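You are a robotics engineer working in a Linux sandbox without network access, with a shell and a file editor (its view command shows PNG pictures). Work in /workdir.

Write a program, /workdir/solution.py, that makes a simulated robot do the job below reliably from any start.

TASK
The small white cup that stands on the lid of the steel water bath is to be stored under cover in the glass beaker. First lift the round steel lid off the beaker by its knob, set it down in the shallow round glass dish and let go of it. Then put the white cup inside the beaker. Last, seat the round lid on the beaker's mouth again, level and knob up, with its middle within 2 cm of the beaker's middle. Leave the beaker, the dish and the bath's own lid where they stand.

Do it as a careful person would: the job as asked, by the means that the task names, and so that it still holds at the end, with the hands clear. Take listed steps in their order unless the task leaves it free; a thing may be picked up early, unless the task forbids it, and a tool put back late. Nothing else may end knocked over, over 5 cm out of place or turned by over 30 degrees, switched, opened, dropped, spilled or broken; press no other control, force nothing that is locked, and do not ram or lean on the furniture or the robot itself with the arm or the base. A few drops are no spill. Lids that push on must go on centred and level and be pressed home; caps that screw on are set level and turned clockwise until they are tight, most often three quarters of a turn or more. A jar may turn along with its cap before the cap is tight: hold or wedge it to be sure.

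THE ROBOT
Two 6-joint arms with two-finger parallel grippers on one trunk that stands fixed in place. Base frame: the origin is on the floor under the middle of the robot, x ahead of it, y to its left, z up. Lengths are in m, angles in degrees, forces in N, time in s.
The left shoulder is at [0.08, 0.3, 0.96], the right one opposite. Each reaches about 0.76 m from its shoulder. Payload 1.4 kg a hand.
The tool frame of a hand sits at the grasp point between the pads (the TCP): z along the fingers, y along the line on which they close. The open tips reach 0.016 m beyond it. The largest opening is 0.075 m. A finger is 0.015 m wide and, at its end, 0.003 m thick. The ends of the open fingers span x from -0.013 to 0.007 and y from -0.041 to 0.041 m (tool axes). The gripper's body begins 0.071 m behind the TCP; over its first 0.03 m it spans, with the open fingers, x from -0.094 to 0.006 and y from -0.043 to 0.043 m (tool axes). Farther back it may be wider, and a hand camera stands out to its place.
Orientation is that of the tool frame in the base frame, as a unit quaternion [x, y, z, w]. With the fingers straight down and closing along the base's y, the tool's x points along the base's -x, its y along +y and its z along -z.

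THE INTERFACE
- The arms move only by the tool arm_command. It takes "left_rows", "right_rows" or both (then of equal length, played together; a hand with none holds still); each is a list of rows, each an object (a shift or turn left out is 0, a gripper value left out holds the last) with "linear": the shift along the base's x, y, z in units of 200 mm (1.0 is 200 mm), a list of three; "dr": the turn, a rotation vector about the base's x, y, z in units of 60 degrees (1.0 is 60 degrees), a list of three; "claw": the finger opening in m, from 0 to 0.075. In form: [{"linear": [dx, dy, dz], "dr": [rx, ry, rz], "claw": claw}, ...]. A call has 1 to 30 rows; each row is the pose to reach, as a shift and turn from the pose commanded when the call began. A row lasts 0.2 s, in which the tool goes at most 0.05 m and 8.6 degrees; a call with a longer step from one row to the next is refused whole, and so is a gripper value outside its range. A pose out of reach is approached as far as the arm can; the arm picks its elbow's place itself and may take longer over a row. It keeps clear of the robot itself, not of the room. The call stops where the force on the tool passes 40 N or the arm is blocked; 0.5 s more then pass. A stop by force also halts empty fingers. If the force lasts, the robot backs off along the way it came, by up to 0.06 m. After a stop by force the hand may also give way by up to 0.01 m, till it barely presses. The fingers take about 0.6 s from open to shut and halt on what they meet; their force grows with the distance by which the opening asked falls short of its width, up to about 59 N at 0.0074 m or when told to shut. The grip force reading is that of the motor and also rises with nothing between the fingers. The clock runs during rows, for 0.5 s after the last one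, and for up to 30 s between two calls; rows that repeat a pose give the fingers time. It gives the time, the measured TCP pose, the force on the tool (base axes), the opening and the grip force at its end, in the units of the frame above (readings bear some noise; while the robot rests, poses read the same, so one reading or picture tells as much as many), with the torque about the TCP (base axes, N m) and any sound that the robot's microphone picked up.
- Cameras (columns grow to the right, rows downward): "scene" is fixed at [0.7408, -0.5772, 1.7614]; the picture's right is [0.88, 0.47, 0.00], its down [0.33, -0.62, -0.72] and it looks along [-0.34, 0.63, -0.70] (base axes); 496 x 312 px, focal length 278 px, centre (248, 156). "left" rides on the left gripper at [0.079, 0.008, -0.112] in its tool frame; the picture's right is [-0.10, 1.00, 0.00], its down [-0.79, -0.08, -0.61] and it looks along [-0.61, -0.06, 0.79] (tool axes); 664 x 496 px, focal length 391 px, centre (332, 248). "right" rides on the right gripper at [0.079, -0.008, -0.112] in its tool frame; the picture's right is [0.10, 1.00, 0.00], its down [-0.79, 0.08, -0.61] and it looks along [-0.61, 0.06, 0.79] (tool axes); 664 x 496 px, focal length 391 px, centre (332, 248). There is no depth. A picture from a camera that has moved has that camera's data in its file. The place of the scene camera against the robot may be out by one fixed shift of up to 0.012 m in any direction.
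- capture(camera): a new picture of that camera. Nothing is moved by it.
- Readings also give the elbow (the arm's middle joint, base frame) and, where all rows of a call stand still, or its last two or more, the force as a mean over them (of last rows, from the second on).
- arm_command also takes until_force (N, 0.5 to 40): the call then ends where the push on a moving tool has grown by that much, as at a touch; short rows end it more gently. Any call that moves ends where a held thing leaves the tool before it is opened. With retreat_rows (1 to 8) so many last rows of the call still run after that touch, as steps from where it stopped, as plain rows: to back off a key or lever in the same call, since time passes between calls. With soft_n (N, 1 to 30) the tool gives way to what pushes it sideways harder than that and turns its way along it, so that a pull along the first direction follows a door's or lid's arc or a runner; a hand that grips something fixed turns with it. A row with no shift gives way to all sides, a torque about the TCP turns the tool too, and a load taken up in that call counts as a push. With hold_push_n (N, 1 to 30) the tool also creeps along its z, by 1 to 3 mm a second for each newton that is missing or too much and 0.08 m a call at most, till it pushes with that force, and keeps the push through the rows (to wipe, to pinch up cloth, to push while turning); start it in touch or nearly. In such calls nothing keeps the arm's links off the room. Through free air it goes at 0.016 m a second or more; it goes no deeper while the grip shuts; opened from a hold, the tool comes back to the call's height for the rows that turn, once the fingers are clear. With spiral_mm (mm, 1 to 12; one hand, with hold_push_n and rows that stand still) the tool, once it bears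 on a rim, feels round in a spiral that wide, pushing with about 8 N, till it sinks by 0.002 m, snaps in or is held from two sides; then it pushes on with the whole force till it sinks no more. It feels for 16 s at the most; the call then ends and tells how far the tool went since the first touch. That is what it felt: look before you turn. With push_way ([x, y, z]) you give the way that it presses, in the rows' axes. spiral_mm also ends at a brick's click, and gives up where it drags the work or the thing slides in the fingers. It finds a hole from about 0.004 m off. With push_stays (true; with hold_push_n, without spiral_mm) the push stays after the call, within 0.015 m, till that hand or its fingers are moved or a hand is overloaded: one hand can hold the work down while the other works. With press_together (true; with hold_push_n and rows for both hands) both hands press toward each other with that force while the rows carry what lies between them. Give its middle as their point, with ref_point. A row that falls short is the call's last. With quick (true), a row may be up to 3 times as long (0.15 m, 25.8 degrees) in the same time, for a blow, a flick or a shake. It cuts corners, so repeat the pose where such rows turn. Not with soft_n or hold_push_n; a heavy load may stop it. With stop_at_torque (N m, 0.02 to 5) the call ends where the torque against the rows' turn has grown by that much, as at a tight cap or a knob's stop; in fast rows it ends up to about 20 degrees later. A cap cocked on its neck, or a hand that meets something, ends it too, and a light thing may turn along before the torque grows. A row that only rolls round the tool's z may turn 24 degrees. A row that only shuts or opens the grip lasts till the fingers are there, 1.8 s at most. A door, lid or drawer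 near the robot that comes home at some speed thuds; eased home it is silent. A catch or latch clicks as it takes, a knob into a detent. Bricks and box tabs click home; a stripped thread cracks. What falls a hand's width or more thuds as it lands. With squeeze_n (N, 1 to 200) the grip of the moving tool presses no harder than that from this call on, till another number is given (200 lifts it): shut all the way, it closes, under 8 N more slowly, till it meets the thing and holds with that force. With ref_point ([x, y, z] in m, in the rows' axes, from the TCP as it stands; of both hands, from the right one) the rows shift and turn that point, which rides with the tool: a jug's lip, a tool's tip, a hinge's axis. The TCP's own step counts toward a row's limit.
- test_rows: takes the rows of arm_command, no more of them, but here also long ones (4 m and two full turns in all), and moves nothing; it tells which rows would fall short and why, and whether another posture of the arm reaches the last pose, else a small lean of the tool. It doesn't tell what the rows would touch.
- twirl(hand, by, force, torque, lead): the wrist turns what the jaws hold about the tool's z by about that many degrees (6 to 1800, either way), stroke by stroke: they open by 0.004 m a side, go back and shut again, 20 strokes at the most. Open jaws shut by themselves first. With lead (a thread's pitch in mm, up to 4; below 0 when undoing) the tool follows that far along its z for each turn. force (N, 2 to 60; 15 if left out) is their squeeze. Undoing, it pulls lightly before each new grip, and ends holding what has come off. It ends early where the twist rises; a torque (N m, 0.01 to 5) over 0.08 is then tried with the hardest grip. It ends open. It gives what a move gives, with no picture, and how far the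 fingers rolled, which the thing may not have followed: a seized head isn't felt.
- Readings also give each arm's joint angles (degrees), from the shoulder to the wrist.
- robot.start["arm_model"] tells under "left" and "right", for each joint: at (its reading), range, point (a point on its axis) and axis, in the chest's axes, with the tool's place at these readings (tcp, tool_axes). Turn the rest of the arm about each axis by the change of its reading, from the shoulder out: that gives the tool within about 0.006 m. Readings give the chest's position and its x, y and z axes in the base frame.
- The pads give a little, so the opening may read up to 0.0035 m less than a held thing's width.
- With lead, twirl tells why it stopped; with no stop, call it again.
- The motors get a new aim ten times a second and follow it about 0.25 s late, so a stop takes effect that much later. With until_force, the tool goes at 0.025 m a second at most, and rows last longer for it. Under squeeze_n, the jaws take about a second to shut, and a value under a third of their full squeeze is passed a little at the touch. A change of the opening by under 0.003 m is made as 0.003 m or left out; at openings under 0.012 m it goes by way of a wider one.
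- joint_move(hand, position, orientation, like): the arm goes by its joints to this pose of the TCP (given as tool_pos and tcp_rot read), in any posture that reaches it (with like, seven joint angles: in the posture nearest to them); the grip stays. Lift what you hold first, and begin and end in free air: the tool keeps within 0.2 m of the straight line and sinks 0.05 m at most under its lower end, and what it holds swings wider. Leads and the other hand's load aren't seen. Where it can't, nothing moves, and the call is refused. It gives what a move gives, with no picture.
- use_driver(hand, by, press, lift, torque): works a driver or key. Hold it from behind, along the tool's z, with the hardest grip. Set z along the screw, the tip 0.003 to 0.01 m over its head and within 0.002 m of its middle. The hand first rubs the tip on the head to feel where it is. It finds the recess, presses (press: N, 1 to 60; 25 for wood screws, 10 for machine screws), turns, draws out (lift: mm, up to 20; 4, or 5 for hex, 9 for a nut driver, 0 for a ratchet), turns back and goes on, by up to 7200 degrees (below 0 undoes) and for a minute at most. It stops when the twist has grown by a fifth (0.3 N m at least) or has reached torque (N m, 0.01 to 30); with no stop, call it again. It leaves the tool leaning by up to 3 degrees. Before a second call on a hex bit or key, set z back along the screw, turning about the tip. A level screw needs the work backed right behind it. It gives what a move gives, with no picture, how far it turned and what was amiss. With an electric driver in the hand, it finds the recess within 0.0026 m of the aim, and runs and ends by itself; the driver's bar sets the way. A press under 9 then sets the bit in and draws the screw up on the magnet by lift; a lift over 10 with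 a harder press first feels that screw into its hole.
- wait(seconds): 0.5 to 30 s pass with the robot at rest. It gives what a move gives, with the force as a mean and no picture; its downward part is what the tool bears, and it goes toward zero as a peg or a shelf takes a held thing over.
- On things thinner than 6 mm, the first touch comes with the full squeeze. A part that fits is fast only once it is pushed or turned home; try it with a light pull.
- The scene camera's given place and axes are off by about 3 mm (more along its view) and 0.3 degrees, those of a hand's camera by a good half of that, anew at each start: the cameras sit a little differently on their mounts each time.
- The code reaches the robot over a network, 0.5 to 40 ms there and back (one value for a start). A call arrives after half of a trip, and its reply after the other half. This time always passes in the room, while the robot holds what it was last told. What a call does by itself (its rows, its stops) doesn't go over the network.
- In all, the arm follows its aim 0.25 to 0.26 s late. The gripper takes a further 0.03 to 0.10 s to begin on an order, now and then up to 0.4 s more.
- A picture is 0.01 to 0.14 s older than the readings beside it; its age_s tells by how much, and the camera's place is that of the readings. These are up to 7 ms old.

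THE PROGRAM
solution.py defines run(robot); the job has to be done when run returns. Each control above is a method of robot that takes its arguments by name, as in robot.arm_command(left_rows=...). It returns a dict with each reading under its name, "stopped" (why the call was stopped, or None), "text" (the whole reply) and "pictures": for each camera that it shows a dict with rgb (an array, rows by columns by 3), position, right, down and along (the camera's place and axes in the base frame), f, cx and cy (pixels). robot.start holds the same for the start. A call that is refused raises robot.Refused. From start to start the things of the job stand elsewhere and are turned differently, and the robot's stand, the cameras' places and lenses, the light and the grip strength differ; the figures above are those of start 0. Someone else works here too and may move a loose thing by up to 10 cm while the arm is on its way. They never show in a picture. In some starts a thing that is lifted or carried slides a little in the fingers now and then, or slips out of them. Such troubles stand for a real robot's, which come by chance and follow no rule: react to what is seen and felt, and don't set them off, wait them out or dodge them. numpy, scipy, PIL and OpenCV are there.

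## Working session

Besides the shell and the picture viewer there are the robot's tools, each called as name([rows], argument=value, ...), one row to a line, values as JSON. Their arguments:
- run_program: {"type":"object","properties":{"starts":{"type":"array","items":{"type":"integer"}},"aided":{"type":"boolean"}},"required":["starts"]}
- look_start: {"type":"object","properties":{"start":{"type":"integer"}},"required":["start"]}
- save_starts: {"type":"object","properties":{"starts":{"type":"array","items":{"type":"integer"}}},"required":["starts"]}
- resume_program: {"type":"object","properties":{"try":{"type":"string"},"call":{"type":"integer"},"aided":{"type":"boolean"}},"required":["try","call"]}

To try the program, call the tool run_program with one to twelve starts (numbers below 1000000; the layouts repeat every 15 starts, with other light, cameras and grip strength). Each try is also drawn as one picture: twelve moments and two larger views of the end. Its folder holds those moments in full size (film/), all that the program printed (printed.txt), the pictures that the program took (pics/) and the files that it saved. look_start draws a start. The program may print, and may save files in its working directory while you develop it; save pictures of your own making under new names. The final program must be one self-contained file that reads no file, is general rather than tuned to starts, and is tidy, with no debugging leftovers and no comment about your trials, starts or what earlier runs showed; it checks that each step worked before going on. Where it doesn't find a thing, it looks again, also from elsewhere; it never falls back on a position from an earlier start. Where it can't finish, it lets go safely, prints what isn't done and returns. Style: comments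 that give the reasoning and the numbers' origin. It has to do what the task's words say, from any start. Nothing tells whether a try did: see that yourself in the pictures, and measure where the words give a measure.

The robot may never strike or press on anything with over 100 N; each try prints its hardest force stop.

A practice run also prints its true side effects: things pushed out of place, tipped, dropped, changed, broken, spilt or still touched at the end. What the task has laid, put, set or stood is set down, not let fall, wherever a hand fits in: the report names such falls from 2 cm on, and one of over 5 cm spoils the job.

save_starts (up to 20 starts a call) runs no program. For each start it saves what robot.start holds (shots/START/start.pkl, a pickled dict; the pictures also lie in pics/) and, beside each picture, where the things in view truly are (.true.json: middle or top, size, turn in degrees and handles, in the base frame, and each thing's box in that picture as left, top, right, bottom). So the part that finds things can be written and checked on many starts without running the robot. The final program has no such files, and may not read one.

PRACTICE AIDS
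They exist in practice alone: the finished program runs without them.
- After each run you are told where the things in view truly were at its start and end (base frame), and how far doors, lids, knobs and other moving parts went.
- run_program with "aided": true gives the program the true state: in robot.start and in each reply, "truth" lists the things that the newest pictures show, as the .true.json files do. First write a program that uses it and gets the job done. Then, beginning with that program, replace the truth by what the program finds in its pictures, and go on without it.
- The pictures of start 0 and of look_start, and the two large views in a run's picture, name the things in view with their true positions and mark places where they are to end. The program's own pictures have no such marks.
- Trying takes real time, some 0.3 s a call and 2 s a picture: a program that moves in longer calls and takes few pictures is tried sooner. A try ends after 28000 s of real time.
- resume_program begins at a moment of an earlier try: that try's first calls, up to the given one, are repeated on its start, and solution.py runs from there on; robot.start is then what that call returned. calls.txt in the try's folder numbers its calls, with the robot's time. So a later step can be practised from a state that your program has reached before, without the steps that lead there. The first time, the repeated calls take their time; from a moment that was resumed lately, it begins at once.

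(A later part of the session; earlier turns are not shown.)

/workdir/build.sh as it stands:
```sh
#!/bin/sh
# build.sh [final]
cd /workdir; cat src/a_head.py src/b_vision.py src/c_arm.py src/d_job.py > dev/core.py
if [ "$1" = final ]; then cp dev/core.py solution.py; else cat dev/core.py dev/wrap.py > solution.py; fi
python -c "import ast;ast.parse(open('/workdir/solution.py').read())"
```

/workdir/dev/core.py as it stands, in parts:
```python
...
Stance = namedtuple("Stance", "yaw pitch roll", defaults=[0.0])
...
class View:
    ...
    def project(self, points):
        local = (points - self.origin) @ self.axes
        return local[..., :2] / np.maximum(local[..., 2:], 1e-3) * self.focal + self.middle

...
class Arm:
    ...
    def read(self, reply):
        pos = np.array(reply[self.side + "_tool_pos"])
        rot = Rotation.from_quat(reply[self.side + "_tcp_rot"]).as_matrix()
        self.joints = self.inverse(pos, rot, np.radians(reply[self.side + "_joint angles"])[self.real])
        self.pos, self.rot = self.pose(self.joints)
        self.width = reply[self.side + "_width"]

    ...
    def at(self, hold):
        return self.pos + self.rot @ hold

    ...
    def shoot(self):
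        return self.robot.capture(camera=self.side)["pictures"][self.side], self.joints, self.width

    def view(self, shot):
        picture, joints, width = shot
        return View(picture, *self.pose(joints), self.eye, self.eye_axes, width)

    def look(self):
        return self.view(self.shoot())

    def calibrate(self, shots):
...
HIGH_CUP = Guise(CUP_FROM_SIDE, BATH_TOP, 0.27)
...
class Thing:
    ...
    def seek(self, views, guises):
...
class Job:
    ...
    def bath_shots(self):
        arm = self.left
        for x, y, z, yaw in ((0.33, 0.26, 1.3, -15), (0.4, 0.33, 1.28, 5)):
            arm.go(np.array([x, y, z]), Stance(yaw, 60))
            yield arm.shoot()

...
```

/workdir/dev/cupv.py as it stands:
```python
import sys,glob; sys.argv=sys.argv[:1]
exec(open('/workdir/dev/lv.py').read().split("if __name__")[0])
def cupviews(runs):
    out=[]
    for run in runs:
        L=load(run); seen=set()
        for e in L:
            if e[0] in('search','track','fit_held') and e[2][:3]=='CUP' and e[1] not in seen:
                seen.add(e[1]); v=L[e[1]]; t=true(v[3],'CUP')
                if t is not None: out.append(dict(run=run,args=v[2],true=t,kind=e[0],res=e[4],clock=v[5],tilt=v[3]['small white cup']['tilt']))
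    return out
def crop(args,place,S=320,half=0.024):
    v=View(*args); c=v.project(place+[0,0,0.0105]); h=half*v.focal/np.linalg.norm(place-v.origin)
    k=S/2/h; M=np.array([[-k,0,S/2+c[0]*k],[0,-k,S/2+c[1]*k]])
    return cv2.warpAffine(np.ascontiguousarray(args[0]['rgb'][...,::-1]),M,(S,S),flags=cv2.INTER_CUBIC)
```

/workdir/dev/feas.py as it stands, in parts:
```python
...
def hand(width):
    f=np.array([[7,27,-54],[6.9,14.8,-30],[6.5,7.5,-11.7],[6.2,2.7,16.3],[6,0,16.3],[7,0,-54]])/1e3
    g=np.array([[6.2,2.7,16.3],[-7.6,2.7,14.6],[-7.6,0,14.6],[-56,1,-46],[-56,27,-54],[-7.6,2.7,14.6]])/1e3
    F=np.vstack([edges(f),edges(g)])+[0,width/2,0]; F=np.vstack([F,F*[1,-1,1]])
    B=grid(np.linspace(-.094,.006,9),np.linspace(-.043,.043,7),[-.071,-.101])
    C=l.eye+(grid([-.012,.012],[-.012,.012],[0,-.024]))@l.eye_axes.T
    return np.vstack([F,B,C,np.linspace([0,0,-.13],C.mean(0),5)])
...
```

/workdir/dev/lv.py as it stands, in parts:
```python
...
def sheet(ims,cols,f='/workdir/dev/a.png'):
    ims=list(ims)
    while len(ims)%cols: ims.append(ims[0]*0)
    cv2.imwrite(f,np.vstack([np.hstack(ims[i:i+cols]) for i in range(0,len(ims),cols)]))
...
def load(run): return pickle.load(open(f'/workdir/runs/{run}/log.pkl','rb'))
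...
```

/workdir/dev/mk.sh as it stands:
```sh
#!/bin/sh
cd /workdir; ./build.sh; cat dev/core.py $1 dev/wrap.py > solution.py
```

View /workdir/dev/a.png

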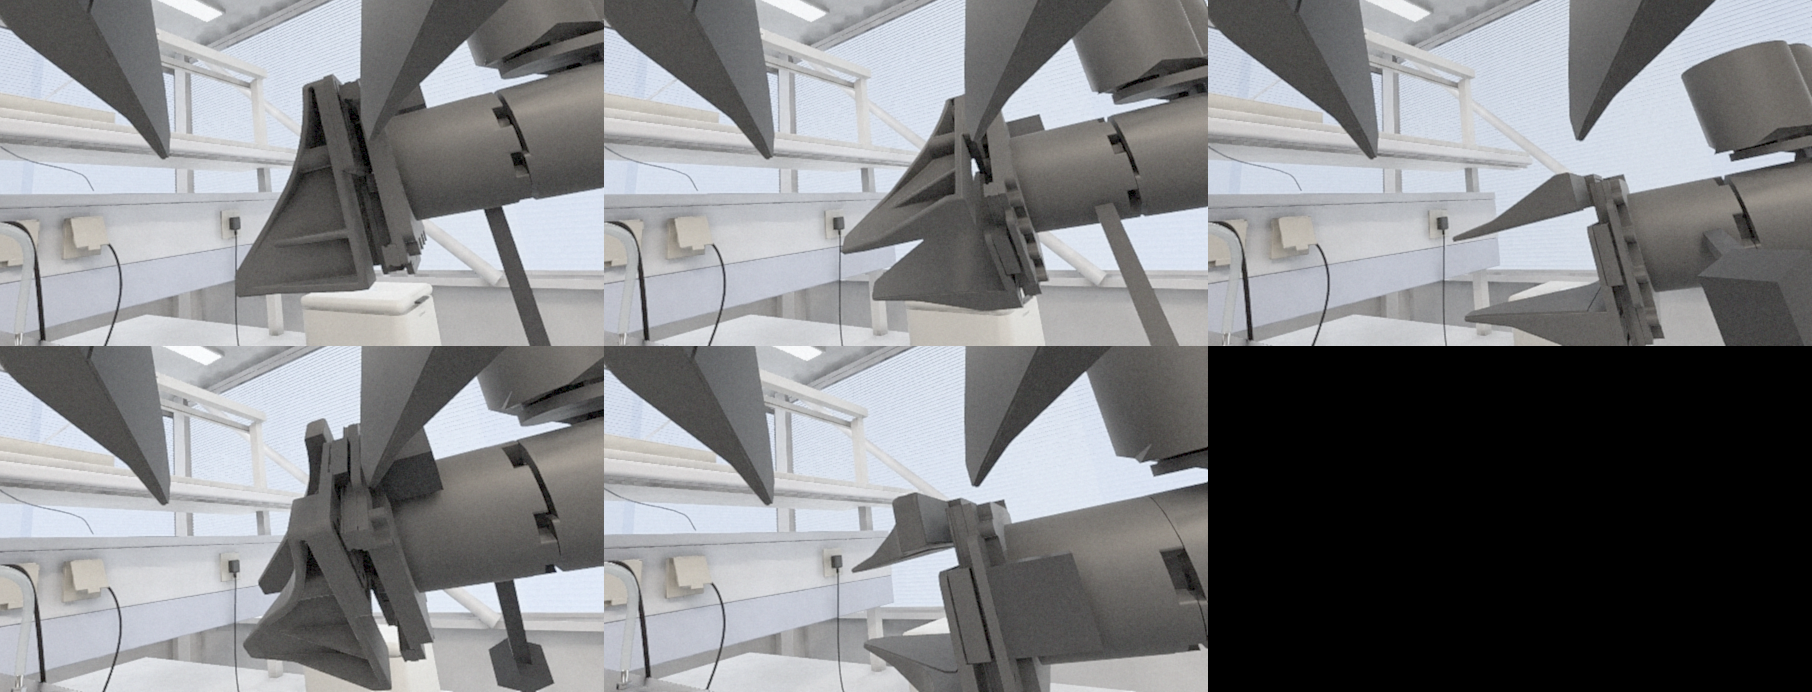

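```bash
cd /workdir && cat > dev/hv.py <<'E'
exec(open('/workdir/dev/cupv.py').read())
O=pickle.load(open('runs/012_start2/hand.pkl','rb')); ims=[]
SEC=np.array([[16.3,-6.5,2.7],[-12,-29,7.5],[-30,-47,14.8],[-44,-68,22],[-54,-92,27],[-62,-94,27]])/1e3
def rings(w,s): return np.array([[[.0066,s*w/2,z],[x,s*w/2,z],[x,s*(w/2+t),z],[.0066,s*(w/2+t),z]] for z,x,t in SEC])
def boxl(lo,hi):
    x0,y0,z0=lo;x1,y1,z1=hi
    return np.array([[x0,y0,z0],[x1,y0,z0],[x1,y1,z0],[x0,y1,z0],[x0,y0,z0],[x0,y0,z1],[x1,y0,z1],[x1,y0,z0],[x1,y0,z1],[x1,y1,z1],[x1,y1,z0],[x1,y1,z1],[x0,y1,z1],[x0,y1,z0],[x0,y1,z1],[x0,y0,z1]])
tipsA=[(240,295),(843,250),(1454,238),(259,584),(853,570)]
for i,(a,pos,rot,eye,ax,w) in enumerate(O):
    v=View(*a); im=np.ascontiguousarray(a[0]['rgb'][...,::-1]); im=(255*(im/255.)**0.6).astype(np.uint8)
    im=np.ascontiguousarray(im[::-1,::-1][150:,60:]); k=2; im=cv2.resize(im,None,fx=k,fy=k,interpolation=cv2.INTER_CUBIC)
    def P(p): return (np.array([663,495])-v.project(pos+p@rot.T)-[60,150])
    t=np.array(tipsA[i])-[604*(i%3),346*(i//3)]; off=t-P(np.array([.006,(w/2+.001)*(1 if i<3 else -1),.0163])); print(off.round(1))
    def L(p,c): cv2.polylines(im,[((P(p)+off+.5)*k*16).astype(np.int32)],False,c,1,cv2.LINE_AA,4)
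    for s in ((1,) if i in(0,) else (1,-1)):
        r=rings(w,s)
        for j in range(4): L(r[:,j],(0,0,255))
    L(boxl([-.094,-.043,-.071],[.006,.043,-.085]),(0,255,0)); L(eye+boxl([-.012,-.012,0],[.012,.012,-.024])@ax.T,(255,255,0))
    if i in (0,2,3,4): ims.append(im[100:,440:])
sheet(ims,2)
E
python dev/hv.py
```

```text
[-2.2 -0.4]
[-2.7 -0.7]
[-2.1  0.2]
[-10.0 -14.6]
[-11.9 -10.0]
```

View /workdir/dev/a.png

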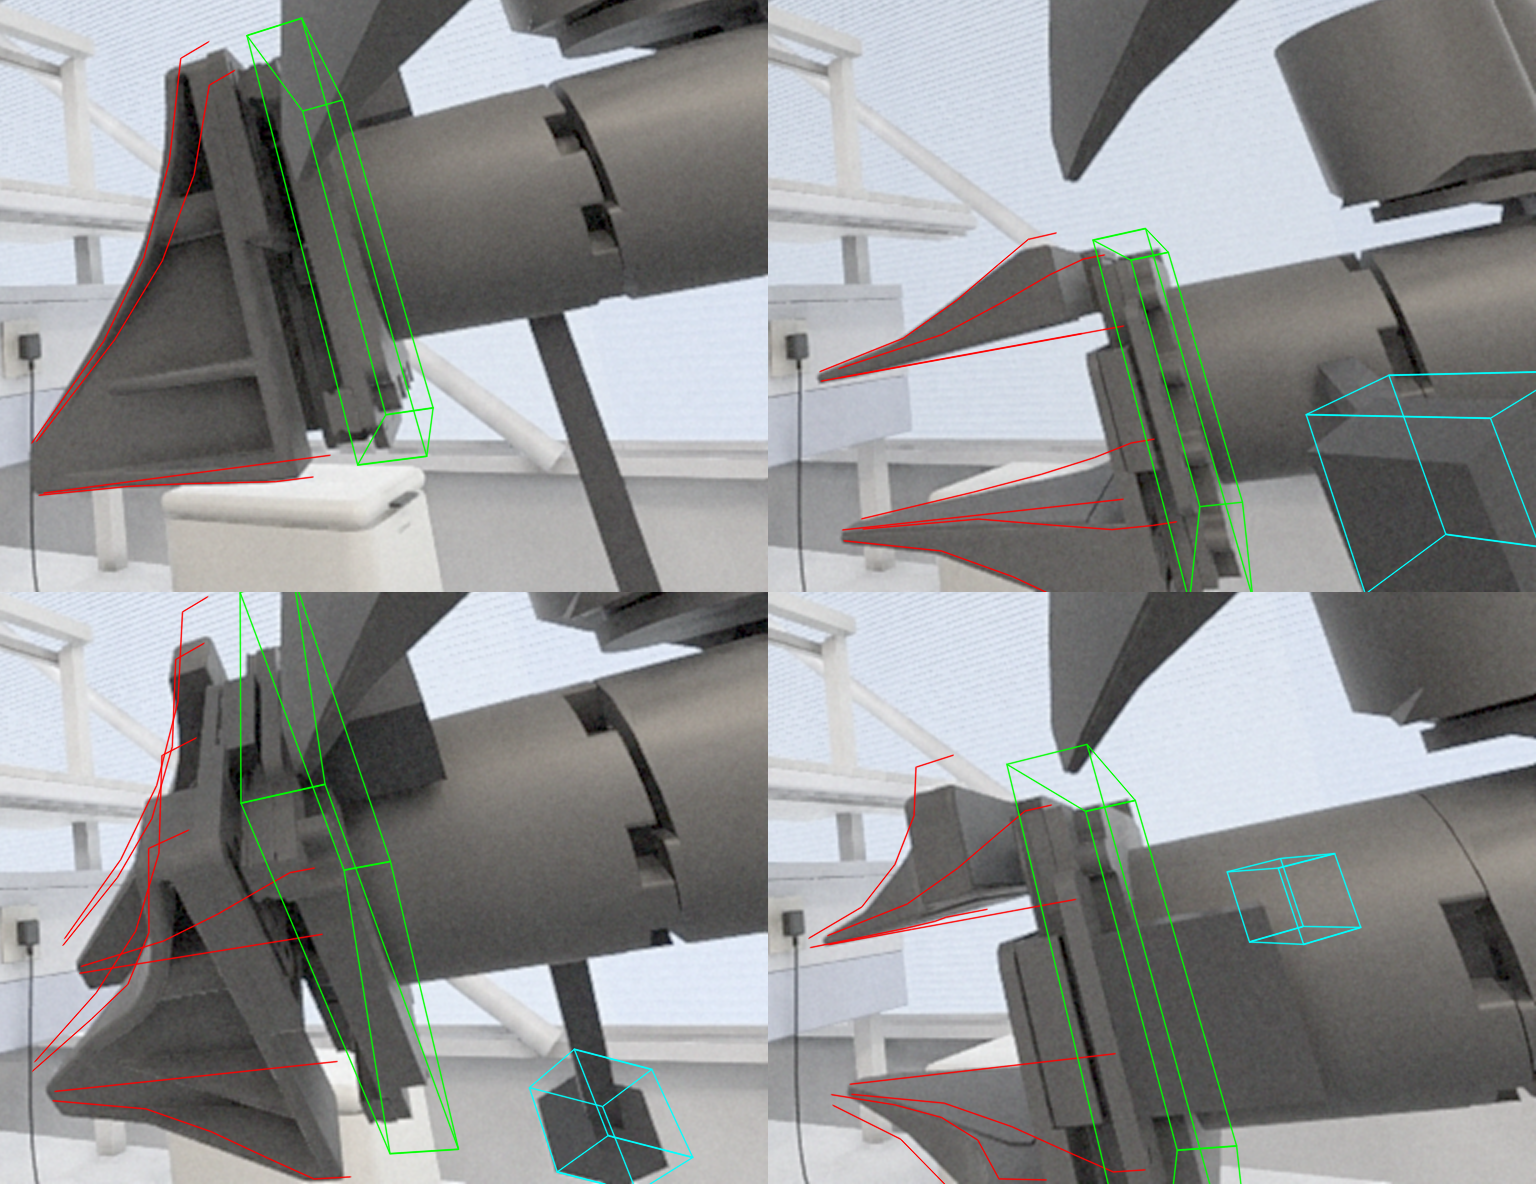

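```bash
cd /workdir && cat > dev/x3.py <<'E'
def run(robot):
    job=Job(robot); left=job.left; cup=job.cup
    left.go(np.array([min(left.pos[0], 0.285), left.pos[1], 1.03]))
    shots=[left.shoot()]
    left.go(np.array([0.27, 0.3, 1.15]), Stance(0, 45))
    shots += [left.shoot(), *job.bath_shots()]
    left.calibrate(shots)
    cup.seek((left.view(shot) for shot in shots[:1:-1]), [HIGH_CUP])
    first=cup.place.copy(); print(first)
    hold=np.array([.006,-.0402,.0163])
    def go(p,st,tag,settle=False,step=.004):
        (left.settle if settle else left.go)(first+p,st,hold,**({} if settle else dict(step=step)))
        v=left.look(); print(tag,np.round(np.array(p)*1e3),'->',((left.at(hold)-first)*1e3).round(1),'pitch %.1f'%np.degrees(np.arccos(-left.rot[2,2])),_TRUTH.get('steel bath lid',{}).get('centre'))
    st=Stance(0,75,90)
    go([-.14,-.06,.08],st,'porch',step=.03)
    go([-.06,-.06,.025],st,'gate',True)
    go([.0,-.06,.017],st,'in',True)
    go([.035,-.06,.012],st,'deep',True)
    go([.035,-.06,.03],st,'up')
    go([.035,-.06,.012],st,'deep',True)
    go([.035,-.06,-.008],st,'down')
    go([.035,-.06,.012],st,'deep',True)
    go([.05,-.06,.011],st,'fwd')
    go([.068,-.06,.010],st,'fwd')
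    go([.035,-.06,.012],st,'deep',True)
    go([-.06,-.06,.025],st,'gate')
E
dev/mk.sh dev/x3.py
```

```text
(no output)
```

run_program(starts=[1], aided=true)

```text
start 1: the program ran to its end; ended at 47 s after 42 calls; force stops 0; side effects: none; picture: runs/013_start1/film.png
truly, at the start (base frame, m): plug middle [0.464, -0.189, 1.008], turned -140.0 degrees; petri dish middle [0.474, -0.405, 0.907], turned 120.0 degrees; small white cup middle [0.619, 0.335, 1.198], turned -90.0 degrees; lab beaker middle [0.465, -0.188, 0.947], turned -139.0 degrees; air pump middle [0.483, 0.504, 0.949], turned -15.0 degrees; air pump knob middle [0.468, 0.503, 1.004], turned to 0.0 degrees (shut 0.0, open 270.0); outer rig lead middle [0.384, 0.697, 0.781]; inner rig lead middle [0.387, 0.722, 0.779]
truly, at the end (base frame, m): plug middle [0.464, -0.189, 1.008], turned -140.0 degrees; petri dish middle [0.474, -0.405, 0.907], turned 120.0 degrees; small white cup middle [0.624, 0.334, 1.198], turned -90.0 degrees; lab beaker middle [0.465, -0.188, 0.947], turned -139.0 degrees; rotameter valve middle [0.61, 0.403, 1.288], turned to 0.0 degrees (shut 0.0, open 270.0); steel bath lid middle [0.618, 0.159, 1.207], turned -90.0 degrees; warming bath switch middle [0.802, 0.154, 1.231], turned to 10.0 degrees (shut -10.0, open 10.0); warming bath return hose middle [0.723, 0.03, 1.283]; warming bath reset key middle [0.844, 0.152, 1.264], slid to -0.0 (shut 0.0, open 0.002); warming bath temperature knob middle [0.846, 0.156, 1.232], turned to 98.0 degrees (shut 0.0, open 270.0); warming bath set key middle [0.844, 0.152, 1.282], slid to -0.0 (shut 0.0, open 0.002); beige supply hose middle [0.75, 0.487, 1.125]; air pump middle [0.483, 0.504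, 0.949], turned -15.0 degrees; air drying tower middle [0.85, 0.517, 1.164], turned -90.0 degrees
truly, parts that move: air pump knob turns from 0 (shut) to 270 (open) degrees: 0 at the start, 0 to 0 on the way, 0 at the end; rotameter valve turns from 0 (shut) to 270 (open) degrees: 0 at the start, 0 to 0 on the way, 0 at the end; centre boss thumb screw turns from 0 (shut) to 180 (open) degrees: -0 at the start, -0 to -0 on the way, -0 at the end; upper boss thumb screw turns from 0 (shut) to 180 (open) degrees: -0 at the start, -0 to -0 on the way, -0 at the end; lower boss thumb screw turns from 0 (shut) to 180 (open) degrees: -0 at the start, -0 to -0 on the way, -0 at the end; lower boss wing screw turns from 0 (shut) to 180 (open) degrees: 0 at the start, 0 to 0 on the way, 0 at the end; upper boss wing screw turns from 0 (shut) to 180 (open) degrees: 0 at the start, 0 to 0 on the way, 0 at the end; centre boss wing screw turns from 0 (shut) to 180 (open) degrees: 0 at the start, 0 to 0 on the way, 0 at the end
[0.62434976 0.33884562 1.1859692 ]
porch [-140.  -60.   80.] -> [-142.3  -60.1   80.3] pitch 75.1 [0.615, 0.16, 1.207]
gate [-60. -60.  25.] -> [-61.5 -58.7  23.8] pitch 74.8 [0.615, 0.16, 1.207]
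in [  0. -60.  17.] -> [  0.6 -59.8  17.5] pitch 74.9 [0.615, 0.16, 1.207]
deep [ 35. -60.  12.] -> [ 34.6 -59.9  13.1] pitch 75.1 [0.615, 0.16, 1.207]
up [ 35. -60.  30.] -> [ 35.  -59.5  18.9] pitch 73.1 [0.614, 0.16, 1.207]
deep [ 35. -60.  12.] -> [ 35.1 -59.3  11.6] pitch 75.2 [0.615, 0.16, 1.207]
down [ 35. -60.  -8.] -> [ 35.2 -59.4   8.2] pitch 77.3 [0.615, 0.16, 1.207]
deep [ 35. -60.  12.] -> [ 34.9 -60.1  12.8] pitch 75.0 [0.615, 0.16, 1.207]
fwd [ 50. -60.  11.] -> [ 47.2 -61.2   8.5] pitch 74.2 [0.619, 0.159, 1.207]
fwd [ 68. -60.  10.] -> [ 53.7 -60.9  21.1] pitch 73.9 [0.622, 0.159, 1.219]
deep [ 35. -60.  12.] -> [ 34.4 -59.2   4.9] pitch 73.7 [0.618, 0.159, 1.207]
gate [-60. -60.  25.] -> [-62.5 -57.5  25.5] pitch 74.6 [0.618, 0.159, 1.207]
```

```bash
cd /workdir && python dev/lv.py 013_start1 12 200 -f -q | head -5; python -c "
import cv2; a=cv2.imread('dev/b.png'); cv2.imwrite('dev/b.png',a[:894])"
```

```text
(no output)
```

View /workdir/dev/b.png

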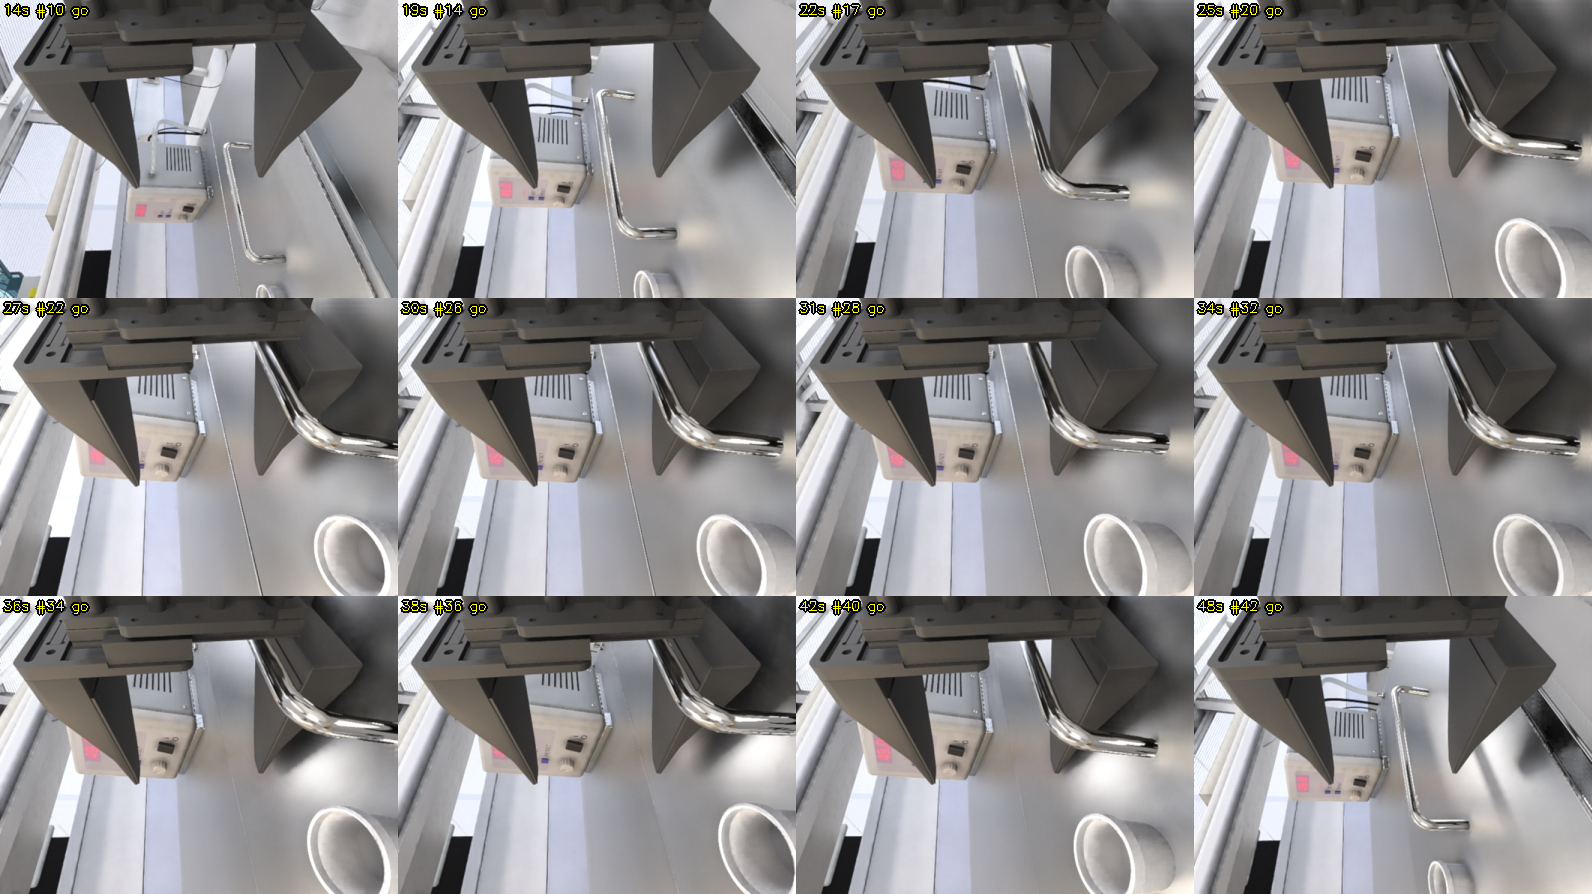

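```bash
cd /workdir && cat > dev/x4.py <<'E'
def run(robot):
    left=Arm(robot,'left'); T={t['name']:t for t in robot.start['truth']}
    c=np.array(T['small white cup']['centre']) if 'small white cup' in T else np.array([.569,.285,1.198])
    left.go(np.array([min(left.pos[0], 0.285), left.pos[1], 1.03]))
    left.go(np.array([0.27, 0.3, 1.15]), Stance(0, 45))
    left.go(c+[-.14,0,.09],Stance(0,60))
    left.go(c+[-.05,.003,.055],Stance(0,60))
    left.go(c+[-.035,.003,.05],Stance(0,60),step=.002)
    left.go(c+[-.2,0,.09],Stance(0,60))
E
dev/mk.sh dev/x4.py
```

```text
(no output)
```

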